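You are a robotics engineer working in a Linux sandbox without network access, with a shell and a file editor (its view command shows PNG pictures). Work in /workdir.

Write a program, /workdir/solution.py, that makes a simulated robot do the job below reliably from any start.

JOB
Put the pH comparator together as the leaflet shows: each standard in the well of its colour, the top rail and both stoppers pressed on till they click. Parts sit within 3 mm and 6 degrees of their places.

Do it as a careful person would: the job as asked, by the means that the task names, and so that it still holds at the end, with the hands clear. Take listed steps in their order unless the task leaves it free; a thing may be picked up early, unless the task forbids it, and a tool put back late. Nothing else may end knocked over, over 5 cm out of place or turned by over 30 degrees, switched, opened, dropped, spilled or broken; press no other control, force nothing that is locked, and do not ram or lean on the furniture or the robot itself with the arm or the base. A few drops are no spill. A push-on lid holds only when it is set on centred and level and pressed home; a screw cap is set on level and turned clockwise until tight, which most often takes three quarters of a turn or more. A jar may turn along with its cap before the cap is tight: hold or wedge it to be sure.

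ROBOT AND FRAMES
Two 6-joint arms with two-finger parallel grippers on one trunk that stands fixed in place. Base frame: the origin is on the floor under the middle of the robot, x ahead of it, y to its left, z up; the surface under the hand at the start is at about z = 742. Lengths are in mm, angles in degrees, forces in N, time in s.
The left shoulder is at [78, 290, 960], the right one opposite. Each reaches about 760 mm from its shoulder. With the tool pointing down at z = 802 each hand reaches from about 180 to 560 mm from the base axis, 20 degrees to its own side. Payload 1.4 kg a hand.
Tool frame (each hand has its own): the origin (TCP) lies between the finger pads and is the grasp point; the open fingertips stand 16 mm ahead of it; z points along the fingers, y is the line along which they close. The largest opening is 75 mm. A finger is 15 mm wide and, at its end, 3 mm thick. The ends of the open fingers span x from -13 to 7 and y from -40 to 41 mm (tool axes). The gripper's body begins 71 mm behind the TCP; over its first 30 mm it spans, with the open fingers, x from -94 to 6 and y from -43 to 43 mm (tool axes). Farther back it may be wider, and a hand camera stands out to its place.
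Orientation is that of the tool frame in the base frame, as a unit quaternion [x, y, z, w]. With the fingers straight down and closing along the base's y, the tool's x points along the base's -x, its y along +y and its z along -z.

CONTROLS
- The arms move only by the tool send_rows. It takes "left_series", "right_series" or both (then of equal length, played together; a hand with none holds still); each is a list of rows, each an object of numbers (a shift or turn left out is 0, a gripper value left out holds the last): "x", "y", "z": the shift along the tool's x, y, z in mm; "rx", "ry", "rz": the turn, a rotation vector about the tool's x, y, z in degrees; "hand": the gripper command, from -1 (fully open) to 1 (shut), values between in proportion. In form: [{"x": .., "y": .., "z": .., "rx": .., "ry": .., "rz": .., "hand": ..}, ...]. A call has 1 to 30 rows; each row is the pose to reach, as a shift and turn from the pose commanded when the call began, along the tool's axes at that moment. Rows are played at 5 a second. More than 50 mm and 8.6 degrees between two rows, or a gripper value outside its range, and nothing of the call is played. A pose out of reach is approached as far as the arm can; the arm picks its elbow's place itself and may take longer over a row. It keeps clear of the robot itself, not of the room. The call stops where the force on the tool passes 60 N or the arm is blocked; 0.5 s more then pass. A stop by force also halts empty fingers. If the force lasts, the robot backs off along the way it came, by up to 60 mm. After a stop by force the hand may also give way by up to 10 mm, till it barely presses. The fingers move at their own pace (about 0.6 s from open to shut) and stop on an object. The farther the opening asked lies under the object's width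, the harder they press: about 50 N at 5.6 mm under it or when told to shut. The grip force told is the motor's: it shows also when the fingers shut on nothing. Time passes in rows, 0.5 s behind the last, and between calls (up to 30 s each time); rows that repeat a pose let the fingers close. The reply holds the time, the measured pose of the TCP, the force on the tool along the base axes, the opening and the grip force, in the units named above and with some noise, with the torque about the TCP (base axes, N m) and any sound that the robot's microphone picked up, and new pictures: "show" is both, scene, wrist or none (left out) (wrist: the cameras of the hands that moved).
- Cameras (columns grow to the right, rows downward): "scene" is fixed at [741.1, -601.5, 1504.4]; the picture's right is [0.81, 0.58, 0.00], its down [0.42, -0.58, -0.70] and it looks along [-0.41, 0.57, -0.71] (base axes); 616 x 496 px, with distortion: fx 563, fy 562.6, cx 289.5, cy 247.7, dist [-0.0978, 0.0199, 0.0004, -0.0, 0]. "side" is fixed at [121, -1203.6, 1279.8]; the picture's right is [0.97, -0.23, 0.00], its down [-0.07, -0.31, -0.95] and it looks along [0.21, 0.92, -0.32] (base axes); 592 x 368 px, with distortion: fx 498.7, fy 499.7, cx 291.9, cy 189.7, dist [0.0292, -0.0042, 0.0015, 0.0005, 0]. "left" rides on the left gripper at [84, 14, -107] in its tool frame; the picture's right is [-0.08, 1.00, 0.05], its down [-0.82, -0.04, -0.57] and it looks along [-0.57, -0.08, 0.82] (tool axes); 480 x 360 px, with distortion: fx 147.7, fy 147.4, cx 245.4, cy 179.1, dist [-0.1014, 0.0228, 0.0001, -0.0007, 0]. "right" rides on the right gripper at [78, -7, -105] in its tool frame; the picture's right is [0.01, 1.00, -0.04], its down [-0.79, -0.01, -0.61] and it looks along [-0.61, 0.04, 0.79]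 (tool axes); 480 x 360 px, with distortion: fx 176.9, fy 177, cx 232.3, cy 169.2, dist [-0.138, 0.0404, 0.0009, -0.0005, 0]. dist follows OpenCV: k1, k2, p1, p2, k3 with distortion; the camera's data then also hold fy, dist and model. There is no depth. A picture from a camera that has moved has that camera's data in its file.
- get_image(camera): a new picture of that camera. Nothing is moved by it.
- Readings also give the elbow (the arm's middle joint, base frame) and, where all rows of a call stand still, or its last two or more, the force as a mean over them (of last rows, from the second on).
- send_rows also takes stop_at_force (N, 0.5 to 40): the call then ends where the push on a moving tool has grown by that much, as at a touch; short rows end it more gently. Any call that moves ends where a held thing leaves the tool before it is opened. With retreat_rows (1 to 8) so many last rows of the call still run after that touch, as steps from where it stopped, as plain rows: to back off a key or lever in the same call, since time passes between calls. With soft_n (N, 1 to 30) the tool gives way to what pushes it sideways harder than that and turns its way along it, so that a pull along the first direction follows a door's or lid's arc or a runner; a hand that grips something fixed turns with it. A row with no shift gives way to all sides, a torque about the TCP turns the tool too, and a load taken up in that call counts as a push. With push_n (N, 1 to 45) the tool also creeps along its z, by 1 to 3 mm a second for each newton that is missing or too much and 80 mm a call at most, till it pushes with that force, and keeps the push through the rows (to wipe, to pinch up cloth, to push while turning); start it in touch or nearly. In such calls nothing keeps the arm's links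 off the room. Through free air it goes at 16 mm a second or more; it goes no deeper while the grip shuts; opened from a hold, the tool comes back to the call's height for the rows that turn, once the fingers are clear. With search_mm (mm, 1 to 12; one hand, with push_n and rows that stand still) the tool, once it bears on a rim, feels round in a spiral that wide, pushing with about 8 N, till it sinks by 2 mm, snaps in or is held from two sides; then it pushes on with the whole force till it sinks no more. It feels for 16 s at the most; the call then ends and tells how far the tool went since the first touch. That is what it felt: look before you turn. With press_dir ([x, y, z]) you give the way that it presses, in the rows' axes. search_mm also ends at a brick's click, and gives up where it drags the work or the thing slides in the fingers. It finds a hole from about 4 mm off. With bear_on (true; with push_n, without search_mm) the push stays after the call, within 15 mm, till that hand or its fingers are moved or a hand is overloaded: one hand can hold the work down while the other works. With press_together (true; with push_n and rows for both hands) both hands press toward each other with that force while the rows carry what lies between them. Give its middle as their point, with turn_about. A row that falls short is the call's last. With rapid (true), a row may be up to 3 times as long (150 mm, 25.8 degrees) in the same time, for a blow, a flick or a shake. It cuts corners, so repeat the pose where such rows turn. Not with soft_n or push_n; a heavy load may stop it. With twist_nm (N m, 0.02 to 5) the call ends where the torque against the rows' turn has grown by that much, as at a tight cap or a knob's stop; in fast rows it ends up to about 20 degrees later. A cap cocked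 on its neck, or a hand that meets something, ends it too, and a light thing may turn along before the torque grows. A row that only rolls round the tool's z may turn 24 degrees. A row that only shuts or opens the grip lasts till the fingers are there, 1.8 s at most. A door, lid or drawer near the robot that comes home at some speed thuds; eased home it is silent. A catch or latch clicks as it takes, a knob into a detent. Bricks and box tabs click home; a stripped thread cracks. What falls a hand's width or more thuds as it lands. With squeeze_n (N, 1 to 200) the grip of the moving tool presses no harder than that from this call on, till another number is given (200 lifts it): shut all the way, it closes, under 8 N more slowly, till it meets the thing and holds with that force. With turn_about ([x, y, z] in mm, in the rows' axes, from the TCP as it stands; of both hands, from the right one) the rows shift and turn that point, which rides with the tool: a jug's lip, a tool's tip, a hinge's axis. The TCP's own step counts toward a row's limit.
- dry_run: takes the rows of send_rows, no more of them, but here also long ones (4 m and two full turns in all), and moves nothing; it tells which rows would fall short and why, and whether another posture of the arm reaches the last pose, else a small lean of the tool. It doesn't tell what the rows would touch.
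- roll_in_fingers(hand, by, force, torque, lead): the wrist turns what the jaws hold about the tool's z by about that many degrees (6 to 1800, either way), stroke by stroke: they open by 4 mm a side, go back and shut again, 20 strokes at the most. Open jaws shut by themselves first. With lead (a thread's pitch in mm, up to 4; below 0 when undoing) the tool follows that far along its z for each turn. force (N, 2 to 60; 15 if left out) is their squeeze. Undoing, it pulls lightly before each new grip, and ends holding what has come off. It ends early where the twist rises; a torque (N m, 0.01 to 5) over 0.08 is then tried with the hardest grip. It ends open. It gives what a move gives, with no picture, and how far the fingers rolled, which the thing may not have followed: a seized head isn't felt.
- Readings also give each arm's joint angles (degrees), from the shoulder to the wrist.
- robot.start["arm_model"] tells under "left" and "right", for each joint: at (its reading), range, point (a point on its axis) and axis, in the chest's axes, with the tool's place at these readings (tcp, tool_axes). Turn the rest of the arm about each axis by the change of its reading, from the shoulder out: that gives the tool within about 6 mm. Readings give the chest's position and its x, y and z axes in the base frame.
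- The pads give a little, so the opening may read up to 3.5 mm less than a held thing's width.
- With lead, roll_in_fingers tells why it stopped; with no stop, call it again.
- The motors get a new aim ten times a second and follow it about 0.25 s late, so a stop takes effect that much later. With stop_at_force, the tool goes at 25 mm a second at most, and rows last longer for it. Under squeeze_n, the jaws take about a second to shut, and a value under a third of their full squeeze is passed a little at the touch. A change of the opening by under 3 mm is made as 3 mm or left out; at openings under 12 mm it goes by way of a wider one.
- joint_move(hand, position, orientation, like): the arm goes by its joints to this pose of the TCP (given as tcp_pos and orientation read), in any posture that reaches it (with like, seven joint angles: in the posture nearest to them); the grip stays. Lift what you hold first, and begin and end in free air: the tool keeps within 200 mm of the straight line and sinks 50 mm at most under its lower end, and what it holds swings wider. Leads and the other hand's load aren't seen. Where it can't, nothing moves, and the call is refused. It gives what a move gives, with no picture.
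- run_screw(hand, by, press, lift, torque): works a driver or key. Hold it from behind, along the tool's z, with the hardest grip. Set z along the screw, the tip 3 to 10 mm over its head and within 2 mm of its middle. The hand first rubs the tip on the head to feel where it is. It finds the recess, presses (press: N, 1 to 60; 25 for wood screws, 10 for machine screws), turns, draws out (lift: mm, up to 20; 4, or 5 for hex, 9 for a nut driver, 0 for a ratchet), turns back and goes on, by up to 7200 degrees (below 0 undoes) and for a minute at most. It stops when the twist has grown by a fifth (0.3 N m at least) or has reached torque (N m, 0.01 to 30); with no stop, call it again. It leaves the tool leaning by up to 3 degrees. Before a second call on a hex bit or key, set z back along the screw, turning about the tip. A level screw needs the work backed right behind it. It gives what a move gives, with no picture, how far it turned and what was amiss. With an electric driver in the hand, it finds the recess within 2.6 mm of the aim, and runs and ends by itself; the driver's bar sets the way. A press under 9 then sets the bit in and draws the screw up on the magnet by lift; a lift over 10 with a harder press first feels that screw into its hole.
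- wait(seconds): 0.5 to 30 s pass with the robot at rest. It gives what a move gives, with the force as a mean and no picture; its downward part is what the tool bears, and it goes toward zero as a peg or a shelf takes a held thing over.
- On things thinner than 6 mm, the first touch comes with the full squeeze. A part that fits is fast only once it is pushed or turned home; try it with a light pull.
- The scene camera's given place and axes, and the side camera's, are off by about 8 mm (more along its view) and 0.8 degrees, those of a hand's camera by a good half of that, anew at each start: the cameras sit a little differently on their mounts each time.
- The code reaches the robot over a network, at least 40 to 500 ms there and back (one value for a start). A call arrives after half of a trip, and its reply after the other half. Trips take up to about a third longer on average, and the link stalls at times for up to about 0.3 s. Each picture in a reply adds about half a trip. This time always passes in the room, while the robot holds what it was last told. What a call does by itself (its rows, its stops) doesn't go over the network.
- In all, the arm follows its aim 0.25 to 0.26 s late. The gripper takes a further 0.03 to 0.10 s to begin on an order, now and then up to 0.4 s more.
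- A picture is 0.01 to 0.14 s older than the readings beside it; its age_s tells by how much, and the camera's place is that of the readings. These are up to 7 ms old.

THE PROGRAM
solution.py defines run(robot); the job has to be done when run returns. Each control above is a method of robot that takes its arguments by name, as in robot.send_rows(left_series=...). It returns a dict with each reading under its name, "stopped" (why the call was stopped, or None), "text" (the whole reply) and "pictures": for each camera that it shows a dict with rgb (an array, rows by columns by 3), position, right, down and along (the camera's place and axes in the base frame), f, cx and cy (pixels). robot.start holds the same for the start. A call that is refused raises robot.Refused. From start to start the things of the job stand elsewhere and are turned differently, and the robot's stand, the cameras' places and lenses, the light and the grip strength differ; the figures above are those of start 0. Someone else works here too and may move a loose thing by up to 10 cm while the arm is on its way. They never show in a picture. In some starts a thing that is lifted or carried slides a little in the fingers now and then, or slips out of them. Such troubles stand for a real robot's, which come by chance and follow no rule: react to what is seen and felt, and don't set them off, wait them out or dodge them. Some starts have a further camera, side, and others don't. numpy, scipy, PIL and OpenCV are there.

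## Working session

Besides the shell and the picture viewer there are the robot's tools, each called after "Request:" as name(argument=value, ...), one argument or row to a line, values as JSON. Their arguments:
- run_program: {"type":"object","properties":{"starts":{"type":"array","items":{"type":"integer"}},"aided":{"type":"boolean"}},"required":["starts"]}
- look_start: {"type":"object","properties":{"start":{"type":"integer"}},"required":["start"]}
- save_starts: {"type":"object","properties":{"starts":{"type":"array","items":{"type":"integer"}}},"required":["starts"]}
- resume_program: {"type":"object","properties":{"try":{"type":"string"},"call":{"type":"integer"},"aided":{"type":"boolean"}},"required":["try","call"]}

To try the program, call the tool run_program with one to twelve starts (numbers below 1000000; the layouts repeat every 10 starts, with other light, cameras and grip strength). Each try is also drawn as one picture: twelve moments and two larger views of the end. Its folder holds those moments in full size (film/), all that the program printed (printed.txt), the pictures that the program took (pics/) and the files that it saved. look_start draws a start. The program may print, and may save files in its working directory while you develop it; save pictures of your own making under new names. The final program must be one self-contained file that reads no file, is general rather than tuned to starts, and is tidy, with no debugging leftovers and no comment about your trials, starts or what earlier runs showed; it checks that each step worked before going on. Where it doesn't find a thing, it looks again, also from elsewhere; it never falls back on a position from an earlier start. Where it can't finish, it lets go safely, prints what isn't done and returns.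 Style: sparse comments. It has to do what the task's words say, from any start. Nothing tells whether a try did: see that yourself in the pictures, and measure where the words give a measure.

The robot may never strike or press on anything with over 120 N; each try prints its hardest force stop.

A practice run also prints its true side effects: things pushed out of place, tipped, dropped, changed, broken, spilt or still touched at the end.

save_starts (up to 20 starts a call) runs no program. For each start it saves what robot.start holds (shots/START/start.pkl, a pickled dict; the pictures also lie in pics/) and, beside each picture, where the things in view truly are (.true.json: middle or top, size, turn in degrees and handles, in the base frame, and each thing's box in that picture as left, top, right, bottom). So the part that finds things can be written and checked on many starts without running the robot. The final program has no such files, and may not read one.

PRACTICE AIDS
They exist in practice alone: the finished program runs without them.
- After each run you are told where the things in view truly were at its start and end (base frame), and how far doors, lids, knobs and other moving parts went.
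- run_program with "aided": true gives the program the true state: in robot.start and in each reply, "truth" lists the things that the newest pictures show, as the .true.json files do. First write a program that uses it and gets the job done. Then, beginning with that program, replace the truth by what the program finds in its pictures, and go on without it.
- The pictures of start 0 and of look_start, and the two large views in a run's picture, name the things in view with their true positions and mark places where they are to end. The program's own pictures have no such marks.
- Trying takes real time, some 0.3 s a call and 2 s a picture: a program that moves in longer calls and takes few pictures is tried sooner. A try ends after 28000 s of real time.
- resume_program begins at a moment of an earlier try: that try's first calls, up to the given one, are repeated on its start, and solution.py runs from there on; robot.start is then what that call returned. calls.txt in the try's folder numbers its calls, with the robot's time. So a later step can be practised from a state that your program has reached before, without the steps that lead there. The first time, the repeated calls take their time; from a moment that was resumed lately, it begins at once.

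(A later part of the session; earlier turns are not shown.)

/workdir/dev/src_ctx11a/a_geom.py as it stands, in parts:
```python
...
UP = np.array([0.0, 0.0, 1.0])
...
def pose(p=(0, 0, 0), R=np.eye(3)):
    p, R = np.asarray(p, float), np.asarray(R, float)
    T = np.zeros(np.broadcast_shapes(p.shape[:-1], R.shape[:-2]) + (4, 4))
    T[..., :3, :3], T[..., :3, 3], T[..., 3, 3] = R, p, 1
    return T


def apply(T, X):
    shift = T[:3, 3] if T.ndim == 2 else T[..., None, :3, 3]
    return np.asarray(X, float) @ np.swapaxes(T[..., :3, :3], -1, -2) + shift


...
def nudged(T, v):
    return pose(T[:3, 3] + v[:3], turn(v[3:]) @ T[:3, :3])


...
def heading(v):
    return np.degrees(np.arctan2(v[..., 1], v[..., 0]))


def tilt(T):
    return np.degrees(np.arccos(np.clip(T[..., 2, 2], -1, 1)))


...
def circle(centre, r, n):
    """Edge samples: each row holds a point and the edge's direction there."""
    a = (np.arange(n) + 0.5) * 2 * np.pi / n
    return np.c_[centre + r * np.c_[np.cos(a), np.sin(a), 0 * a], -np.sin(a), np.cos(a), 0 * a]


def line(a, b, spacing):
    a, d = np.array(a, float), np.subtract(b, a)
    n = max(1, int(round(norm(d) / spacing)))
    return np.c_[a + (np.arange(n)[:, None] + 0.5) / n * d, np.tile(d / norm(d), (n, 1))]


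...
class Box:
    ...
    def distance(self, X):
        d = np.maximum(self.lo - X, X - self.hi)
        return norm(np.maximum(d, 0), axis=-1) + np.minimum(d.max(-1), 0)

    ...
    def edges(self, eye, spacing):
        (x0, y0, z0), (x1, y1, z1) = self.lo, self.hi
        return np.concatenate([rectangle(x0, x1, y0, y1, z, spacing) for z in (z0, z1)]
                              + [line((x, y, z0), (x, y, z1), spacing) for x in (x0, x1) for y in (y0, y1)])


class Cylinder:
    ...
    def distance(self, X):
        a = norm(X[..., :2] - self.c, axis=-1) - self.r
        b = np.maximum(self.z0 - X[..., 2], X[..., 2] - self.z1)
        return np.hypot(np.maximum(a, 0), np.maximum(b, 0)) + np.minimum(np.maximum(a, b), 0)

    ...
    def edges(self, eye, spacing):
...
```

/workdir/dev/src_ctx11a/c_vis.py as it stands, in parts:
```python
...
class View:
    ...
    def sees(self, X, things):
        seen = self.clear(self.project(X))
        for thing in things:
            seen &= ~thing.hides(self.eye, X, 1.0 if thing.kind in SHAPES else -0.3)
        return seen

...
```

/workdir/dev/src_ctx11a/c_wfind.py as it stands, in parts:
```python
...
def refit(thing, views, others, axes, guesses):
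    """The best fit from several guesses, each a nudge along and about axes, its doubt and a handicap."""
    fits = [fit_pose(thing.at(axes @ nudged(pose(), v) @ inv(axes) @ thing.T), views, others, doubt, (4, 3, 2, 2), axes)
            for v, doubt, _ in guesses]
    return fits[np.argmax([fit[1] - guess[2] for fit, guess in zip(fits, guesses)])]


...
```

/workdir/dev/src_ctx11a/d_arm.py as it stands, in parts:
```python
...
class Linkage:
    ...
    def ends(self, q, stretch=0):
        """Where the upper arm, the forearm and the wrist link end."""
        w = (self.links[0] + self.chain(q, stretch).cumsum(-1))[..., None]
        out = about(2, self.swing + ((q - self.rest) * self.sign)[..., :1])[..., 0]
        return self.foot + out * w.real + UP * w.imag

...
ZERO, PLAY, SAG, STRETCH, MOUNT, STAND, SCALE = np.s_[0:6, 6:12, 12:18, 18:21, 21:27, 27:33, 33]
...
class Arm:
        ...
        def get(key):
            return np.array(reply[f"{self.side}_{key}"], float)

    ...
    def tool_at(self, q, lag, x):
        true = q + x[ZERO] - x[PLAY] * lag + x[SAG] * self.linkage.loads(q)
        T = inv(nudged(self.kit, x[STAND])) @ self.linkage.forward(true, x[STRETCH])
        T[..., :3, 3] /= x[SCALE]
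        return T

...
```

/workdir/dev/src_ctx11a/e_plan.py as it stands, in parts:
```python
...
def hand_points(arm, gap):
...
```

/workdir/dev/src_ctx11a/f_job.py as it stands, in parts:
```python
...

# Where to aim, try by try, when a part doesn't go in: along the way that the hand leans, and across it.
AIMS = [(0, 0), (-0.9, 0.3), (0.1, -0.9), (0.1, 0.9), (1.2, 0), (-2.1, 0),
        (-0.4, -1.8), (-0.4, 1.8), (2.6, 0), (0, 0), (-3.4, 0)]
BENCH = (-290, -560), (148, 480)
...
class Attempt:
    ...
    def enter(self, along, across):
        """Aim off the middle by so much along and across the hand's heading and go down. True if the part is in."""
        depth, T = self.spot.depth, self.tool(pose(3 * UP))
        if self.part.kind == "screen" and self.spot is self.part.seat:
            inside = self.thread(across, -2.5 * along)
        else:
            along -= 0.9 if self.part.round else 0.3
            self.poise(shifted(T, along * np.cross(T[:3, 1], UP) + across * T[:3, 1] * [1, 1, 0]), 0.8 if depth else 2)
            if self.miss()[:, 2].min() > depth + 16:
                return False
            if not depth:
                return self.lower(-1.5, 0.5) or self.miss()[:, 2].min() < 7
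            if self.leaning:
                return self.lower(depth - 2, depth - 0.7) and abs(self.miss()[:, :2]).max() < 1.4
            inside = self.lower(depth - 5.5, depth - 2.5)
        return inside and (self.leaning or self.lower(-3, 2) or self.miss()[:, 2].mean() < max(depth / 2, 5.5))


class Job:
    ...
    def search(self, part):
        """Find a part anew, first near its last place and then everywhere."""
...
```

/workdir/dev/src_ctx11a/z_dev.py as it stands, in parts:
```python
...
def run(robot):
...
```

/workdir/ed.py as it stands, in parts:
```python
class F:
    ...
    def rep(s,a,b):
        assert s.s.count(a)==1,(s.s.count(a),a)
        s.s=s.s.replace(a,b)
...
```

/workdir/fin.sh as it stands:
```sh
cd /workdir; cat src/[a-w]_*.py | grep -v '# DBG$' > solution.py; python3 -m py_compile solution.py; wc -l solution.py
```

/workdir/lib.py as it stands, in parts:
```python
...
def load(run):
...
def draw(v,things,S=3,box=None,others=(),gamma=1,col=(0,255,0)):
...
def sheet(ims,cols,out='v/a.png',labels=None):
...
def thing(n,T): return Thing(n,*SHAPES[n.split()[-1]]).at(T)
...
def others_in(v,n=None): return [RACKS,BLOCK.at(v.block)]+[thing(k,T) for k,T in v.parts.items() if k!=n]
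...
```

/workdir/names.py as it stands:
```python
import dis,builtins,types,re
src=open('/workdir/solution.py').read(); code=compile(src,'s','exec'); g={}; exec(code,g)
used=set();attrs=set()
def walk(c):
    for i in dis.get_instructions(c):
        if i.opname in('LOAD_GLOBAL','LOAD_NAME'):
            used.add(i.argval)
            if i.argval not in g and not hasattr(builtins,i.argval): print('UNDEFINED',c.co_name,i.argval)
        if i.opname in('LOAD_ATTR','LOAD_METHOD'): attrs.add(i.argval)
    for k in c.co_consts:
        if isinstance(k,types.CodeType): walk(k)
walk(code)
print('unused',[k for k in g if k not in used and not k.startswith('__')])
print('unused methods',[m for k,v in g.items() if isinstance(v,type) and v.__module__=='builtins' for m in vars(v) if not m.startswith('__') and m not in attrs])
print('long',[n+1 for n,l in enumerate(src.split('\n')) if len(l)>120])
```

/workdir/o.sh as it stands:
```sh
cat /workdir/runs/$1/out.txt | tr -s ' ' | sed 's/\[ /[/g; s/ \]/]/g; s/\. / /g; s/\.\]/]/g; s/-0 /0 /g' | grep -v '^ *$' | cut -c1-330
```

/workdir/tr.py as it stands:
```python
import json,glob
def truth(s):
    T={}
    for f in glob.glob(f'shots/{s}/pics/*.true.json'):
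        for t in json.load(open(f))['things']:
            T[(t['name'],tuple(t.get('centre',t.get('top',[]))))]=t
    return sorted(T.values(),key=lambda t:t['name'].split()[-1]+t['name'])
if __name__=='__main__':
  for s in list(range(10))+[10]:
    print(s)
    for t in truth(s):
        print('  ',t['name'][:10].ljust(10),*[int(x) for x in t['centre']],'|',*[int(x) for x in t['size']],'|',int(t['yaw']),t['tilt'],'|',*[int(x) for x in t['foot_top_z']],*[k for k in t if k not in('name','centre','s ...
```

View /workdir/runs/052_start173/film.png

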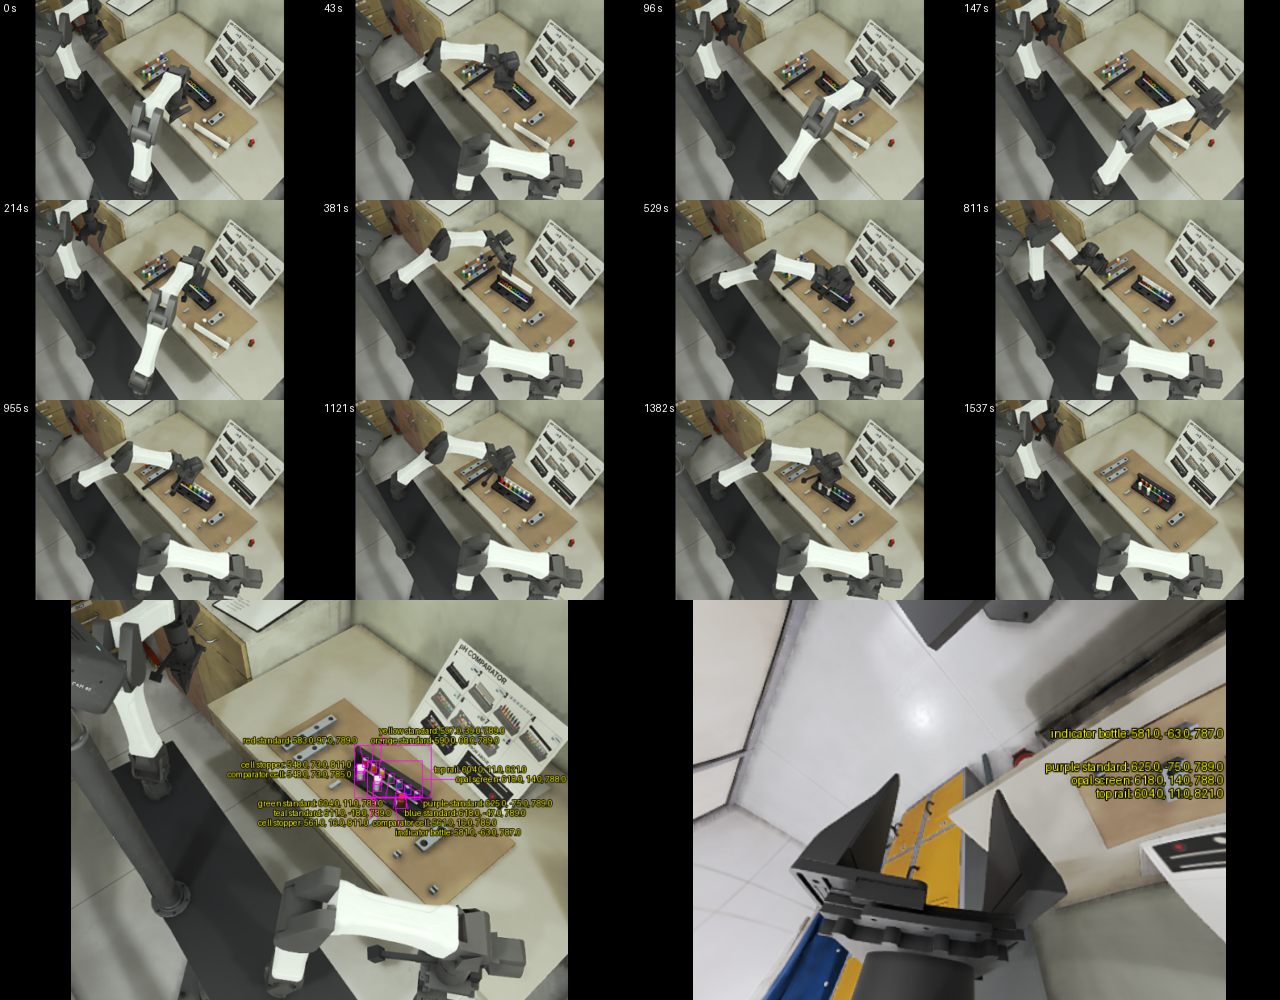

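```bash
cd /workdir && sh o.sh 052_start173 | sed -n '/^purple/,/released/p' | cut -c1-170; sh o.sh 052_start174 | sed -n '/^blue/,/released/p' | cut -c1-170;  sh o.sh 052_start171 | sed -n '/^green/,/released/p' | cut -c1-170; sh o.sh 052_start173 | sed -n '/^yellow/,/released/p' | cut -c1-170
```

```text
purple standard left 50 21 1.4 check [-1 0.5 0] 0.51 0.53 0.8 gap 13.0 off [1.1 -1 0.3]
 lean 0 0.7 
 in hand [0.2 -0.5 0.3 -0.3 -0.1 0.2] 0.43 0.66 2.4 2.0 1.2 1.9 2.0 0.8 at [-1.1 1.1 21.9] then [0.8 -1 18] 18 [-0.6 -0.1 5.5] 
 in hand [0.2 -0.5 0.2 -0.1 0 0.1] 0.44 0.64 1.4 1.2 0.4 at [-1.5 1.5 21.2] then [-1.5 1.2 17.8] 18 [-0.5 0 3.5] 
 in hand [0 -0.7 0.3 -0.1 -0.2 0] 0.47 0.64 1.6 1.1 0.3 at [-1.3 -0.4 21.1] then [-1.5 -0.5 17.7] 18 [-1.3 0 4.2] 
 in hand [0.3 -0.7 0.2 -0.1 0.1 0] 0.47 0.66 0.9 1.6 1.7 1.8 0.6 at [-0.3 0.6 21.8] then [4 -5.5 18.2] 18 [1.8 -1.8 5] 
 in hand [0.1 -0.6 0.3 -0.2 -0.2 0.1] 0.47 0.65 0.8 2.8 0.8 at [0.3 0.6 21.1] then [4.3 -2.1 18.1] 18 [-4 1.9 3.2] 
 in hand [0.2 -0.6 0.2 -0.2 0 0.1] 0.5 0.66 2.1 2.0 1.1 1.5 0.4 at [-2.6 1.4 22.3] then [-1 0 17.3] 18 [-0.5 -1.7 4.8] 
 in hand [0.2 -0.6 0.2 -0.3 -0.1 0.1] 0.5 0.65 2.7 3.0 1.0 3.0 3.8 0.7 at [-2.5 -1.4 21.2] then [1.6 -1.9 17.4] 18 [0 -0.3 5] 
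 in hand [0.1 -0.6 0.2 -0.2 -0.1 0.1] 0.52 0.64 1.6 1.6 1.9 1.7 1.6 1.7 1.9 3.4 1.3 at [0.3 2.2 19] then [4.9 -1.7 18] 18 [-4.8 2.1 5.2] 
 in hand [0.2 -0.6 0.2 -0.5 0 0.2] 0.51 0.65 1.2 0.7 at [1.8 -0.5 20.4] then [5.1 -3.6 18.2] 18 [-4.6 1.6 5.2] 
 in hand [-0.1 -0.5 0.3 -0.3 -0.3 0.1] 0.47 0.66 2.4 3.0 0.8 at [0.1 0.4 21.8] then [-0.4 0.4 17.2] 18 [-3.5 2.3 3.1] 
 in hand [0.2 -0.6 0.2 -0.1 0.1 0] 0.51 0.66 0.9 0.4 at [-3.6 2.1 20.8] then [-2.4 0.5 11.4] 18 [0.4 -0.7 1.6] then [-2 -0.5 0.2] 18 [-1.6 1 1.5] 
 released, block [-20 -0.6 10.1]
blue standard left 27 5 1.8 check [-0.6 -0.3 0] 0.56 0.62 0.8 gap 13.3 off [-0.3 0.4 -0.6]
 lean 0 1.8 
 in hand [-0.2 0.5 0.1 -0.4 -0.4 0.1] 0.46 0.76 1.6 1.0 1.3 1.4 0.8 at [-1.3 -0.3 22.8] then [-0.9 -0.4 18.2] 18 [0.2 -1.2 4.3] 
 in hand [0 0.5 0.1 0 -0.1 -0] 0.52 0.76 0.7 at [-1.7 -0.2 22.3] then [-1.5 -0.7 17.9] 18 [-0.4 -1.7 5.7] 
 in hand [0 0.4 0.1 -0.1 -0.1 0] 0.49 0.76 1.1 1.1 0.6 at [-1.1 -1.4 22] then [1.8 -5.8 19.1] 18 [0.8 -1.5 4.5] 
 in hand [-0.1 0.5 0.2 -0.2 -0.2 0] 0.44 0.75 1.0 1.5 2.9 2.2 1.0 at [-0.6 0.1 22.6] then [-0.8 -0.5 17.9] 18 [-0.7 -1.2 3.6] 
 in hand [-0.1 0.4 0.2 -0.1 -0.3 0] 0.45 0.75 1.6 1.3 0.8 at [-0.1 0 22.9] then [5.3 -6.9 19] 18 [0.5 -1.4 7.3] 
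 in hand [-1.2 0.4 2 -0.1 -0.5 0] 0.53 0.77 2.7 1.5 0.7 at [-3 -0.6 20.8] then [-0.2 -4.7 18.3] 18 [1 -1.6 4.2] 
 in hand [-0.2 0.4 0.2 -0.2 -0.4 0] 0.48 0.75 0.6 at [-0.7 -1.9 21.7] then [2.3 -6.2 19] 18 [0.1 -1.2 3.3] 
 in hand [-0.2 0.4 0.2 -0.2 -0.4 0.1] 0.48 0.76 3.0 0.8 at [-0.6 1.4 22] then [5.4 -6.2 19.4] 18 [2.4 -2.8 8.4] 
 in hand [-0.4 0.4 0.2 -0.1 -0.5 0] 0.44 0.75 1.4 2.2 0.3 at [1.6 0.3 21.7] then [5.4 -4.8 19.3] 18 [1 -2.7 3.8] 
 in hand [-0.4 0.4 0.2 0 -0.5 0] 0.45 0.75 2.4 1.6 1.2 0.9 at [-0.3 -0.6 22.1] then [-0.4 -0.7 18.3] 18 [1 -2.3 5.3] 
 in hand [-0.1 0.4 0.2 -0.1 -0.2 0] 0.45 0.76 0.6 at [-3.7 0.1 21.5] then [-2.3 -0.7 15.6] 18 [0 0.9 1.6] then [-1.7 -1.2 0.7] 18 [-0.2 -0.6 2.4] 
 released, block [0.3 -0.2 0]
green standard left 33 5 1.1 check [-0.3 0 0] 0.59 0.65 2.1 2.7 1.9 1.0 gap 13.1 off [-0.3 0.5 0.7]
 lean 0 2.9 1.7 
 in hand [-0.5 0.3 0 0 -0.4 -0] 0.51 0.77 0.4 at [-0.8 0.3 21.5] then [0.3 -0.6 17.9] 18 [-2 -0.8 4.7] 
 in hand [-0.5 0.6 0 0.2 -0.4 -0] 0.52 0.75 1.9 1.9 0.5 at [-1.3 0.3 21.7] then [0.2 -0.8 18.3] 18 [-0.9 -0.7 3.8] 
 in hand [-0.5 0.2 0 0 -0.4 -0] 0.55 0.76 1.5 2.9 2.4 1.6 2.2 1.2 1.0 at [0 -0.9 22.7] then [0.9 -1.4 18.6] 18 [-1.1 -0.3 3.4] 
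 in hand [-0.5 0.2 0 0 -0.4 -0] 0.54 0.76 2.6 1.5 1.9 2.6 1.8 1.2 at [-0.3 0.1 23] then [0 -0.4 17.8] 18 [-1.1 -1.4 5.5] 
 in hand [-0.5 0.2 0 0 -0.4 -0] 0.53 0.75 3.3 1.2 0.6 at [0.4 0.4 20.8] then [4.3 -4.5 19] 18 [-0.7 0.8 5.4] 
 in hand [-0.5 0.1 0 0 -0.4 -0] 0.53 0.76 1.7 1.4 0.6 at [-2.6 0.2 22.1] then [-1 0.7 11.5] 18 [-2.2 2.1 0.9] then [-0.1 0.3 0.5] 18 [0.6 -1 3.7] 
 released, block [-17.5 -0.6 5.9]
yellow standard left 39 6 0.4 check [-0.2 0 -0] 0.49 0.53 1.0 gap 13.0 off [0.6 -0.6 -0.2]
 lean 0 2.7 1.9 
 in hand [0 -0.2 0.3 0.3 -0.3 -0.1] 0.56 0.69 3.2 4.3 1.9 1.1 1.2 1.8 2.5 2.9 1.8 at [0.1 -1.1 23.6] then [6.1 -6.6 18.8] 18 [1 -2.6 6.7] 
 in hand [-0.1 0 0.3 0 -0.3 -0] 0.44 0.69 2.0 2.0 2.7 2.3 1.7 0.9 at [-2.5 0.1 20.6] then [-1 -1.5 18] 18 [0.1 -1.4 5] 
 in hand [0 0 0.3 0.2 -0.3 -0.1] 0.59 0.68 2.2 2.7 1.6 0.7 at [-0.4 -1.3 21.1] then [1 -2.5 18.8] 18 [-0.2 -1.7 5.5] 
 in hand [0.1 0 0.3 0.3 -0.2 -0.1] 0.55 0.69 2.1 2.3 2.1 0.5 at [-1.2 0.6 21.9] then [-0.8 -0.4 17.6] 18 [0.1 -0.4 4.2] 
 in hand [0.1 0.1 0.3 0 -0.2 -0] 0.56 0.69 1.8 1.8 2.3 0.7 at [0.8 -0.4 21.9] then [5.6 -5 18.6] 18 [0.8 -1.4 5.3] 
 in hand [0 0 0.3 0.1 -0.3 -0] 0.48 0.69 2.1 0.6 at [-3.3 -0.5 21.5] then [-2.3 -0.8 14.4] 18 [-1.4 0.6 2.2] then [-1.4 -1.2 0.3] 18 [0.8 -1.1 4.3] 
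 released, block [-19.3 -1 10]
```

```bash
cd /workdir && cat > t9.py <<'E'
import glob,re,subprocess,collections,numpy as np,cv2
C=collections.defaultdict(lambda:np.zeros((12,2),int)); P=[]
for d in sorted(glob.glob('runs/04[0-7]_*')+glob.glob('runs/05[02]_*')):
    t=subprocess.run(['sh','o.sh',d[5:]],capture_output=True,text=True).stdout
    kind=None
    for l in t.split('\n'):
        m=re.search(r'(standard|cell|stopper|bottle|rail|screen) (left|right) (-?\d+) \d+ (relay)?',l)
        if m: kind=m[1] if not m[4] else None; k=0; side=m[2]
        if 'in hand' in l and kind in('standard','cell','bottle','stopper') and ' at [' in l and 'then' in l:
            at=[float(x) for x in re.search(r' at \[([^\]]*)',l)[1].split()]
            th=re.findall(r'then \[([^\]]*)\] (\d+)',l); e=[float(x) for x in th[-1][0].split()]
            ok=e[2]<int(th[-1][1])-2.5
            C[kind][min(k,11)]+=(1,ok); P.append((kind,k,side,*at[:2],ok,*e)); k+=1
for k,v in C.items(): print(k,' '.join(f'{b}/{a}' for a,b in v if a))
im=np.full((500,1500,3),255,np.uint8)
for n in range(3):
    for g in range(-4,5): cv2.line(im,(n*500+250+50*g,20),(n*500+250+50*g,480),(200,)*3 if g else (0,0,0)); cv2.line(im,(n*500+20,250+50*g),(n*500+480,250+50*g),(200,)*3 if g else (0,0,0))
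for kind,k,side,x,y,ok,*e in P:
    if kind=='standard': cv2.circle(im,(int(min(k,2)*500+250+50*x),int(250-50*y)),3,(0,160,0) if ok else (0,0,255) if np.hypot(e[0]-x,e[1]-y)<2.5 else (255,0,0),-1)
cv2.imwrite('v/a.png',im)
E
python3 t9.py
```

```text
standard 302/414 92/117 5/22 3/15 0/12 10/12 0/2 0/2 0/2 0/2 2/2
cell 86/109 13/23 6/10 2/4 0/2 1/2 0/2 0/2 0/2 1/2 0/1 0/4
stopper 101/108 3/7 3/4 1/1
bottle 52/54 2/2
```

View /workdir/v/a.png

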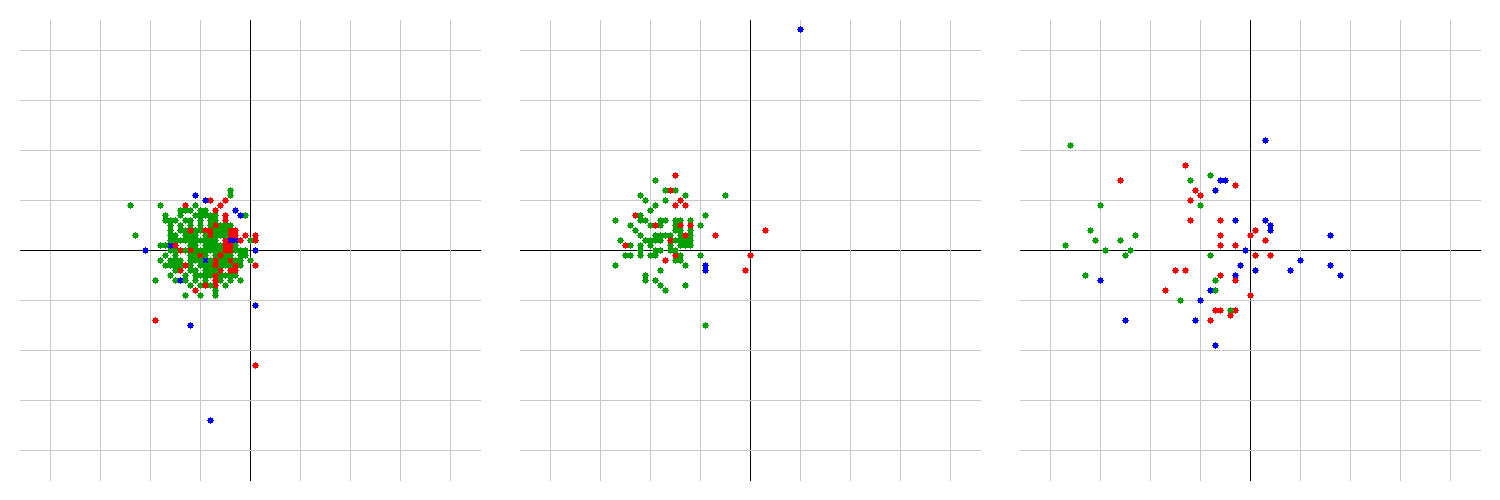

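```bash
cd /workdir && cat >> t9.py <<'E'
for kind in('standard','cell'):
    A=np.array([(p[3],p[5]) for p in P if p[0]==kind and p[1]==0])
    print(kind,[(lo,f'{A[m,1].sum():.0f}/{m.sum()}') for lo in np.arange(-2.45,0.3,0.4).round(2).tolist() for m in [(A[:,0]>=lo)&(A[:,0]<lo+0.4)]])
E
python3 t9.py | tail -2; python3 - <<'E'
from ed import *
with F('f_job') as f:
    f.rep('along -= 0.9 if self.part.round else 0.3','along -= SHORT.get(self.part.kind, 0.9)')
    f.rep('''

# Where to aim, try by try''','''
# A part that is pressed down slips the way that the hand leans, so it is aimed short by this much.
SHORT = {"screen": 0.3, "standard": 1.5, "rail": 0.3, "cell": 0.9, "stopper": 0.9, "bottle": 0.9}
# Where to aim, try by try''')
    f.rep('SHORT.get(self.part.kind, 0.9)','SHORT[self.part.kind]')
E
sed -n 1,24p src/f_job.py; sh o.sh 052_start174 | sed -n '/^top rail/,/^middle cell/p' | cut -c1-190; sh o.sh 052_start175 | sed -n '/^top rail/,/^middle cell/p' | cut -c1-190
```

```text
standard [(-2.45, '2/3'), (-2.05, '14/15'), (-1.65, '62/74'), (-1.25, '96/113'), (-0.85, '90/128'), (-0.45, '35/69'), (-0.05, '3/10')]
cell [(-2.45, '0/0'), (-2.05, '2/2'), (-1.65, '16/21'), (-1.25, '25/27'), (-0.85, '30/39'), (-0.45, '9/14'), (-0.05, '4/5')]
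# ---------------------------------------------------------------- the job

# The parts in the leaflet's order: name, where its foot ends, and the height of the opening it enters.
STEPS = ([("opal screen", (15.45, 0, 7.5), 25.5)]
         + [(name + " standard", (0, ring[1], 7.5), 26) for name, ring in zip(HUES, RINGS)]
         + [("top rail", (0, 0, 57.5), 66.4)]
         + [(name + " cell", (-40.3, y, 7.5), 20) for name, y in (("middle", 14.9), ("outer", 74.8))]
         + [(name + " stopper", (-40.3, y, 49), 55.8) for name, y in (("middle", 14.9), ("outer", 74.8))]
         + [("indicator bottle", (-40.3, -67.4, 7.5), 20)])

# A part that is pressed down slips the way that the hand leans, so it is aimed short by this much.
SHORT = {"screen": 0.3, "standard": 1.5, "rail": 0.3, "cell": 0.9, "stopper": 0.9, "bottle": 0.9}
# Where to aim, try by try, when a part doesn't go in: along the way that the hand leans, and across it.
AIMS = [(0, 0), (-0.9, 0.3), (0.1, -0.9), (0.1, 0.9), (1.2, 0), (-2.1, 0),
        (-0.4, -1.8), (-0.4, 1.8), (2.6, 0), (0, 0), (-3.4, 0)]
BENCH = (-290, -560), (148, 480)
AROUND = (0, 0), (70, 80), (70, -80), (-70, -80), (-70, 80)
# The share of its edges that a part must show to count as seen in its seat.
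PROOF = {"screen": 0.38, "standard": 0.38, "rail": 0.31, "cell": 0.235, "stopper": 0.38, "bottle": 0.3}


class Attempt:
    """One try at getting the held part into a spot, guided by a picture taken just over it."""

top rail left 7 9 0.6 check [-6.9 -0.6 -0.9] 0.25 0.57 top rail: it isn't where it was
found [-165 81 10] 90 -176
top rail left 33 44 relay 1.3 check [-0.5 -0.1 -0.5] 0.4 0.57 1.7 0.8 gap 10.5 off [0.9 -0.7 0.6]
 lean 36 3.2 2.0 
 in hand [0 0 0 0.6 0 0.4] 0.41 0.45 0.8 at [0.8 0.3 3.3 0 0.3 3.4] then [1.9 -1.3 1.5 1.3 -1.3 2.4] 0 [0.5 -0.1 2.1] 
 released, block [0.1 0.2 0]
found [-136 18 13] 0 0
top rail left 8 9 0.9 check [-0.3 0 -0.2] 0.48 0.67 1.7 1.4 gap 18.4 off [1.1 -0.8 0.3]
 lean 0 1.5 
 in hand [0 0.4 0 0 0.1 0] 0.59 0.68 1.2 1.2 1.1 1.9 1.3 1.8 1.1 at [-0.6 -0.5 12.4 -0.2 -0.5 12.1] then [-0.2 -0.9 5.8 -0.1 -0.9 5.2] 9 [-0.2 -0.3 0.8] then [-0.4 -1 1.8 -0.2 -1 1.7] 9 [1.3
 released, block [0.1 -0.1 -0]
 lifts [0.8 0.9] 0.59 0.73
1.4 1.4 1.1 4 35 [1.4 -2.5 9.4] [-1 -0.8 77.6] False
 8 50 [-1.5 0.2 12] [-1.2 -0.9 77] False
 12 65 [2.8 -2.7 18.4] [-1.7 -0.7 76.1] False
 16 80 [-1.9 -0.2 19.1] [-2 -0.6 75.4] False
 20 94 [-3.4 2.1 23.9] [-2.1 -0.4 74.4] False
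 24 109 [-2.9 0.9 26.8] [-3.6 0.7 72.1] False
 28 120 [-3.3 2.2 28.8] [-4.9 1.7 67] False
 32 129 [-0.1 -0.7 32.4] [-5 1.8 66.5] False
<< 460 send_rows heard: snap >>
 36 143 [-4 2 34.8] [-5.5 2.3 65] True
middle cell right 15 3 1.2 check [-0.2 0 -0] 0.47 0.58 0.8 gap 18.0 off [1 -0.8 -0.1]
top rail right 0 9 1.1 check [0.2 0 -0.1] 0.69 0.66 1.0 top rail: it wasn't between the fingers
found [-96 59 8] 90 0
top rail left 15 46 relay 1.2 check [-0.8 0.1 -0.3] 0.49 0.63 0.6 gap 10.6 off [-0.4 0.3 -0.5]
 lean 36 4.5 2.3 0.8 
 in hand [-0.2 0.9 -0.1 0.2 -0.2 -0] 0.62 0.62 1.4 at [-1.4 0.5 2.6 -0.7 0.5 2.5] then [0.5 0.8 0.4 0.3 0.8 -0] 0 [-1.4 3.2 1] 
 released, block [-19.4 -0.6 -4.9]
found [-140 -3 14] 0 -1
top rail right 0 10 0.8 check [0 0 -0.1] 0.48 0.71 1.0 gap 18.2 off [-0.9 0.5 -0.3]
 lean 0 2.2 1.4 
 in hand [0 0.1 -0.1 0.7 0.3 0.2] 0.72 0.66 1.1 1.7 0.9 at [-0.4 -0.3 13.1 0.1 -0.3 12.4] then [-0.3 -0.1 4 -0.1 -0.1 4.1] 9 [-0.2 0.5 0.4] << 385 send_rows heard: snap >>
then [-0.5 0.5 1.3 -0.5 0.5 2.6] 9 [2.8 0.5 4.1] 
 released, block [-19.4 -0.5 -4.9]
middle cell right 15 3 1.7 check [-0.1 -0.1 -0] 0.54 0.65 0.5 gap 17.9 off [-0.2 0.1 -0]
```

```bash
cd /workdir && export OMP_NUM_THREADS=1 OPENBLAS_NUM_THREADS=1; cat > t10.py <<'E'
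from lib import *
L,V,arms=load('runs/052_start174')
ks=[k for k,v in enumerate(V) if 'top rail' in v.parts]
T0=V[ks[0]].parts['top rail']; r=thing('top rail',T0); print(r.middle,tilt(T0),heading(T0[:3,1]))
last=[k for k in ks if np.allclose(V[k].parts['top rail'],T0)][-1]
sel=[k for k in range(0,last+3) if V[k].sees(apply(T0,r.edges(V[k].eye)[:,:3]),[]).mean()>0.45]
print(sel,last)
sel=[k for k in sel if k<ks[0]][-1:]+[k for k in sel if k>=ks[0]]
sel=[sel[int(i)] for i in np.linspace(0,len(sel)-1,min(6,len(sel)))]+[last-1,last]
sheet([draw(V[k],[r],0.9) for k in sorted(sel)],4,labels=[(k,V[k].i,V[k].held) for k in sorted(sel)])
E
python3 t10.py
```

```text
[-156.02   81.86   12.73] 1.0167101867546573 97.75399509557155
[1, 3, 4, 5, 6, 9, 11, 12, 19, 28, 29, 30, 32, 34, 35, 36, 39, 40, 42, 43, 44, 69, 77, 81, 85, 86, 87] 85
```

View /workdir/v/a.png

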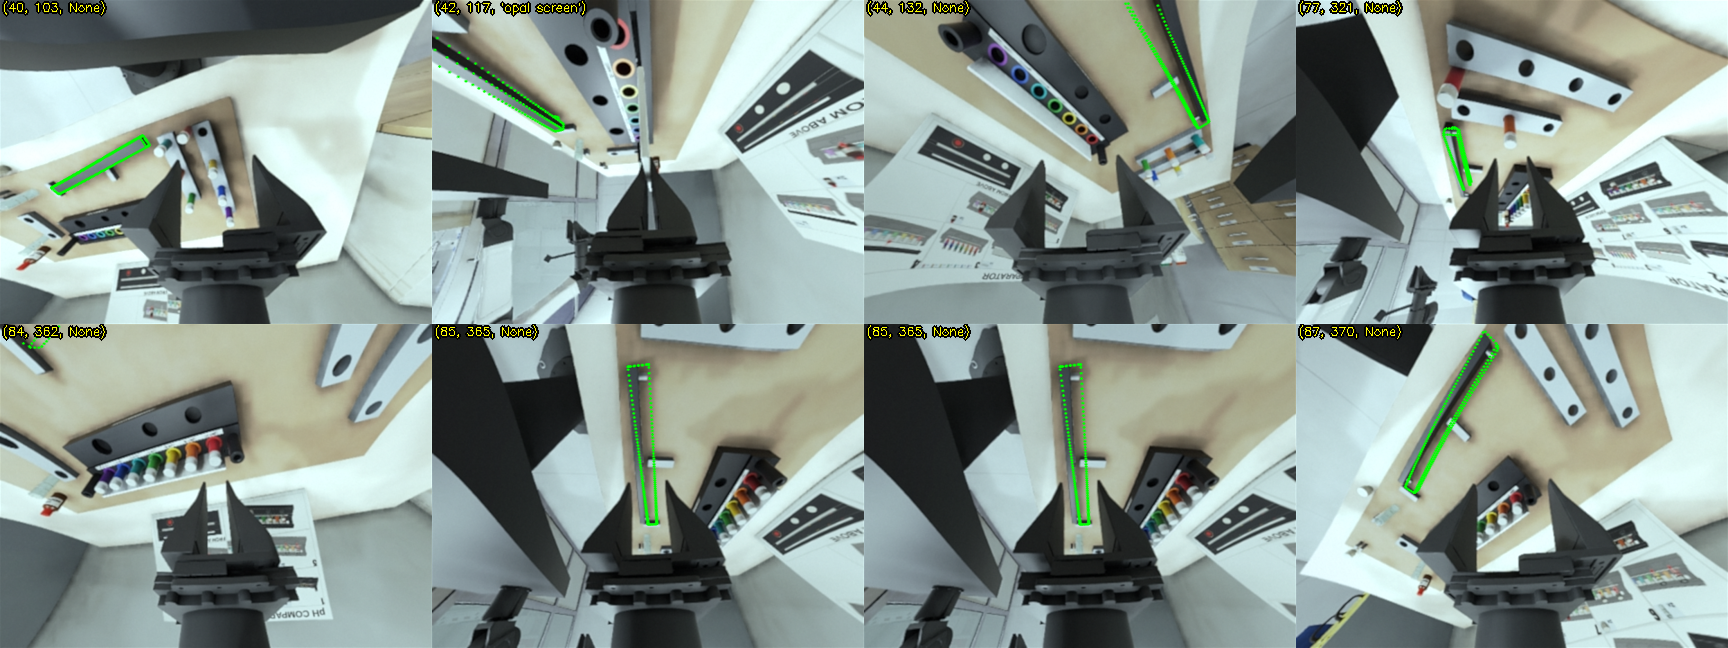

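```bash
cd /workdir && export OMP_NUM_THREADS=1 OPENBLAS_NUM_THREADS=1; grep -n "def refit" -A22 src/c_*.py | cut -d- -f3- | head -30; cat >> t10.py <<'E'
T1=[v.parts['top rail'] for v in V if 'top rail' in v.parts and tilt(v.parts['top rail'])>60][0]
for k in [1, 3, 6, 9, 12, 19, 28, 30, 34, 36, 39, 40, 42, 43, 44, 69, 77, 81, 85, 86, 87]:
    v=V[k]; print(k,v.i,[round(float(refit(thing('top rail',T),[v],others_in(v,'top rail'),pose(r.middle),[((0,)*6,(0.5,0.5,0.3,0,0,0.2),0)])[1]),2) for T in(T0,T1)],end=' | ')
print()
for m in L['moves']:
    v=[v for v in V if v.i>m['i'] and v.side==m['side']]
    if not v or m['i']>366 or m['i']<40: continue
    v=v[0]; a=arms[v.side]; a.x,a.kit=v.x,v.kit; X=hand_points(a,v.gap)
    if v.held: X=np.r_[X,apply(v.grip,np.concatenate([s.edges(UP,4) for s in thing(v.held,pose()).solids])[:,:3])]
    d=min(r.distance(apply(T,X)).min() for T in a.tool_at(m['cmd'],0,a.x))
    if d<35: print(m['i'],round(d),v.held,end=' | ')
E
python3 t10.py
```

```text
src/c_wfind.py:48:def refit(thing, views, others, axes, guesses):
    """The best fit from several guesses, each a nudge along and about axes, its doubt and a handicap."""
    fits = [fit_pose(thing.at(axes @ nudged(pose(), v) @ inv(axes) @ thing.T), views, others, doubt, (4, 3, 2, 2), axes)
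            for v, doubt, _ in guesses]
    return fits[np.argmax([fit[1] - guess[2] for fit, guess in zip(fits, guesses)])]


def colour(views, thing, z, others):
    """The median hue, saturation and value of a thing's side at height z, or of its top."""
    found = []
    for view in views:
        eye = apply(inv(thing.T), view.eye) - z * UP
        toward = eye * [1, thing.round, 0]
        toward /= norm(toward) + 1e-9
        if z >= thing.height or toward @ eye > 0.3 * norm(eye):
            X = apply(thing.T, [z * UP + toward * thing.radius * (z < thing.height)])
            found += list(view.sample(view.project(X))[view.sees(X, others)])
    return cv2.cvtColor(np.float32([[np.median(found or [(0, 0, 0)], axis=0)]]), cv2.COLOR_RGB2HSV)[0, 0]


def slid_by(view, standard):
    """How much lower than it is thought to be a standard's coloured body is seen to begin under its cap."""
    toward, slides = apply(inv(standard.T), view.eye) * [1, 1, 0], np.arange(0, 24, 0.5)
[-156.02   81.86   12.73] 1.0167101867546573 97.75399509557155
[1, 3, 4, 5, 6, 9, 11, 12, 19, 28, 29, 30, 32, 34, 35, 36, 39, 40, 42, 43, 44, 69, 77, 81, 85, 86, 87] 85
1 8 [0.46, 0.12] | 3 13 [0.63, 0.06] | 6 20 [0.68, 0.18] | 9 31 [0.18, 0.18] | 12 39 [0.08, 0.11] | 19 58 [0.49, 0.05] | 28 77 [0.48, 0.13] | 30 81 [0.55, 0.05] | 34 91 [0.45, 0.09] | 36 95 [0.72, 0.11] | 39 101 [0.51, 0.09] | 40 103 [0.62, 0.15] | 42 117 [0.44, 0.14] | 43 119 [0.41, 0.14] | 44 132 [0.12, 0.38] | 69 275 [0.12, 0.35] | 77 321 [0.26, 0.69] | 81 344 [0.25, 0.42] | 85 365 [0.16, 0.45] | 86 368 [0.18, 0.56] | 87 370 [0.16, 0.56] | 
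109 30 opal screen | 246 18 teal standard | 247 18 teal standard | 248 17 teal standard | 250 35 teal standard | 
```

```bash
cd /workdir && sed -n '119,134p' runs/052_start174/calls.txt | cut -c1-140; sh o.sh 052_start174 | sed -n '/^opal/,/^purple/p' | cut -c1-250; python3 - <<'E'
from lib import *
L,V,arms=load('runs/052_start174')
for m in L['moves']:
    if 116<m['i']<133:
        v=[v for v in V if v.i>m['i'] and v.side==m['side']][0]; a=arms[v.side]; a.x,a.kit=v.x,v.kit
        e=apply(inv(nudged(a.kit,a.x[STAND])),a.linkage.ends(m['cmd']).reshape(-1,3))
        print(m['i'],m['side'],len(m['cmd']),m['tool'][:3,3].round(),m['force'],'lowest link end',e[:,2].min().round())
E
```

```text
119 344.7 s get_image
120 347.6 s send_rows
121 350.4 s send_rows
122 353.1 s send_rows
123 359.7 s send_rows
124 364.9 s send_rows
125 371.5 s send_rows
126 372.3 s send_rows
127 375.1 s send_rows
128 376.3 s send_rows
129 379.0 s send_rows
130 385.6 s send_rows
131 389.0 s send_rows
132 389.1 s get_image
133 393.6 s send_rows
134 393.6 s get_image
opal screen left 39 8 1.3 check [-0.4 0.1 -0.2] 0.4 0.69 1.1 gap 3.1 off [0.3 -0.6 -0.5]
 lean 0 3.0 2.3 1.8 
 in hand [0.3 1.3 0 0.4 0 0.2] 0.7 0.6 1.3 2.0 0.5 at [1.1 -3.2 21.2 -0.4 -3 28.7] way -7 [1.2 -4.5 14.4 -0.1 -4.4 22.4] pull [0.3 0 11.9 1 0 12.8] then [0.5 -0.2 -0.5 1.4 -0.2 0.6] 18 [0.2 0.8 2.7] 
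 released, block [0.1 0.3 -0.1]
 lifts [-0.5 -0] 0.56 0.78
purple standard left 33 8 1.7 check [0 0 0] 0.53 0.58 1.0 gap 13.3 off [0.3 0.9 -0.9]
118 left 9 [16. 35. 85.] [0.  0.2 0.9] lowest link end 238.0
120 left 10 [10. 32. 77.] [ 0.  -0.2  2.2] lowest link end 225.0
121 left 10 [ 8. 33. 75.] [ 0.1 -0.1  0.8] lowest link end 224.0
122 left 10 [ 9. 32. 76.] [ 0.7 -0.3  1.3] lowest link end 225.0
124 left 53 [15. 31. 70.] [-3.5  0.3  0.5] lowest link end 218.0
126 left 31 [15. 34. 65.] [-4.1  1.7  1. ] lowest link end 217.0
127 left 11 [15. 34. 53.] [0.2 0.8 2.7] lowest link end 202.0
129 left 10 [ 15.  31. 113.] [ 0.   1.3 -2.1] lowest link end 243.0
131 left 44 [-24.  23. 147.] [-0.2  0.6 -0.8] lowest link end 271.0
```

```bash
cd /workdir && sh fin.sh && python3 names.py && grep -n "print(\|DEV\|open(\|pickle" solution.py; grep -n "#" solution.py | cut -c1-150; cp solution.py dev/final_b.py
```

```text
1943 solution.py
unused ['run']
unused methods []
long []
1472:                print(setback)
1801:                print(f"{part.name}: {setback}")
1817:            print(f"{self.block.name}: {setback}")
1875:                print(f"{part.name}: {setback}")
1895:                print(f"{part.name}: {setback}")
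1937:        print(f"Stopped: {trouble}.")
1941:        print(f"The hands may not be clear: {trouble}.")
1943:    print("Not in place: " + ", ".join(undone) if undone else "The comparator is put together.")
28:# ---------------------------------------------------------------- geometry
198:# ---------------------------------------------------------------- the kit
202:# The mouths of the racks' holes and, with their radii, those of the wider sockets in the cell holder and the block.
208:# The racks, cell holder, rail rests and screen clips that are part of the board.
236:# Heights at which a part may come to rest on the parts that were put in before it.
239:# The finger's outline, station by station: z, x from, x to, thickness (tool frame, mm).
245:# ---------------------------------------------------------------- pictures
446:# ---------------------------------------------------------------- finding parts
635:        # On its back, or propped on its pins and an edge.
661:        # It may also lean in the mouth of its seat or in a socket that is too wide for it.
686:# ---------------------------------------------------------------- arms
761:# An arm's unknowns: joint zeros, backlash, sag, link lengths, camera mount, stand and the kit's scale.
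767:# How far each joint trails its command, in degrees: by itself, and more for each N m that it bears.
769:# How far each joint gives to a N m, and the share of the arm's weight that the motors leave unborne.
847:    # -- seeing
897:    # -- moving
905:            # A quick bend of the elbow reads as a force on the tool.
964:            # A load is swung round level; where the wrist can't do that, it is raised by as much as it dips.
1087:# ---------------------------------------------------------------- planning
1089:# For each kind: the height that the fingers reach down from, and how deep under it they may pinch.
1093:# Where on its rests or the racks the rail can lie on its side with room under it for a finger, and its yaw there.
1095:# Degrees that the block turns for each unit that it is slid and each unit that the fingers are off its middle.
1163:    # A rail on its side is held in another way from its other end.
1217:    # A bar that enters leaning is let go at the opening and pushed upright.
1336:# ---------------------------------------------------------------- the job
1338:# The parts in the leaflet's order: name, where its foot ends, and the height of the opening it enters.
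1346:# A part that is pressed down slips the way that the hand leans, so it is aimed short by this much.
1348:# Where to aim, try by try, when a part doesn't go in: along the way that the hand leans, and across it.
1353:# The share of its edges that a part must show to count as seen in its seat.
1374:        # A stopper that has dipped into its cell would draw the cell up with it.
1475:    # -- finding things
1530:        # A stopper and the lower half of a cell look alike, so these two kinds compete for their places.
1592:    # -- carrying
1687:            # A touch well over the opening shows that the part has slid in the fingers.
1705:        # A part let go askew needs room to fall level past the lower finger.
1748:    # -- pressing and pushing
```

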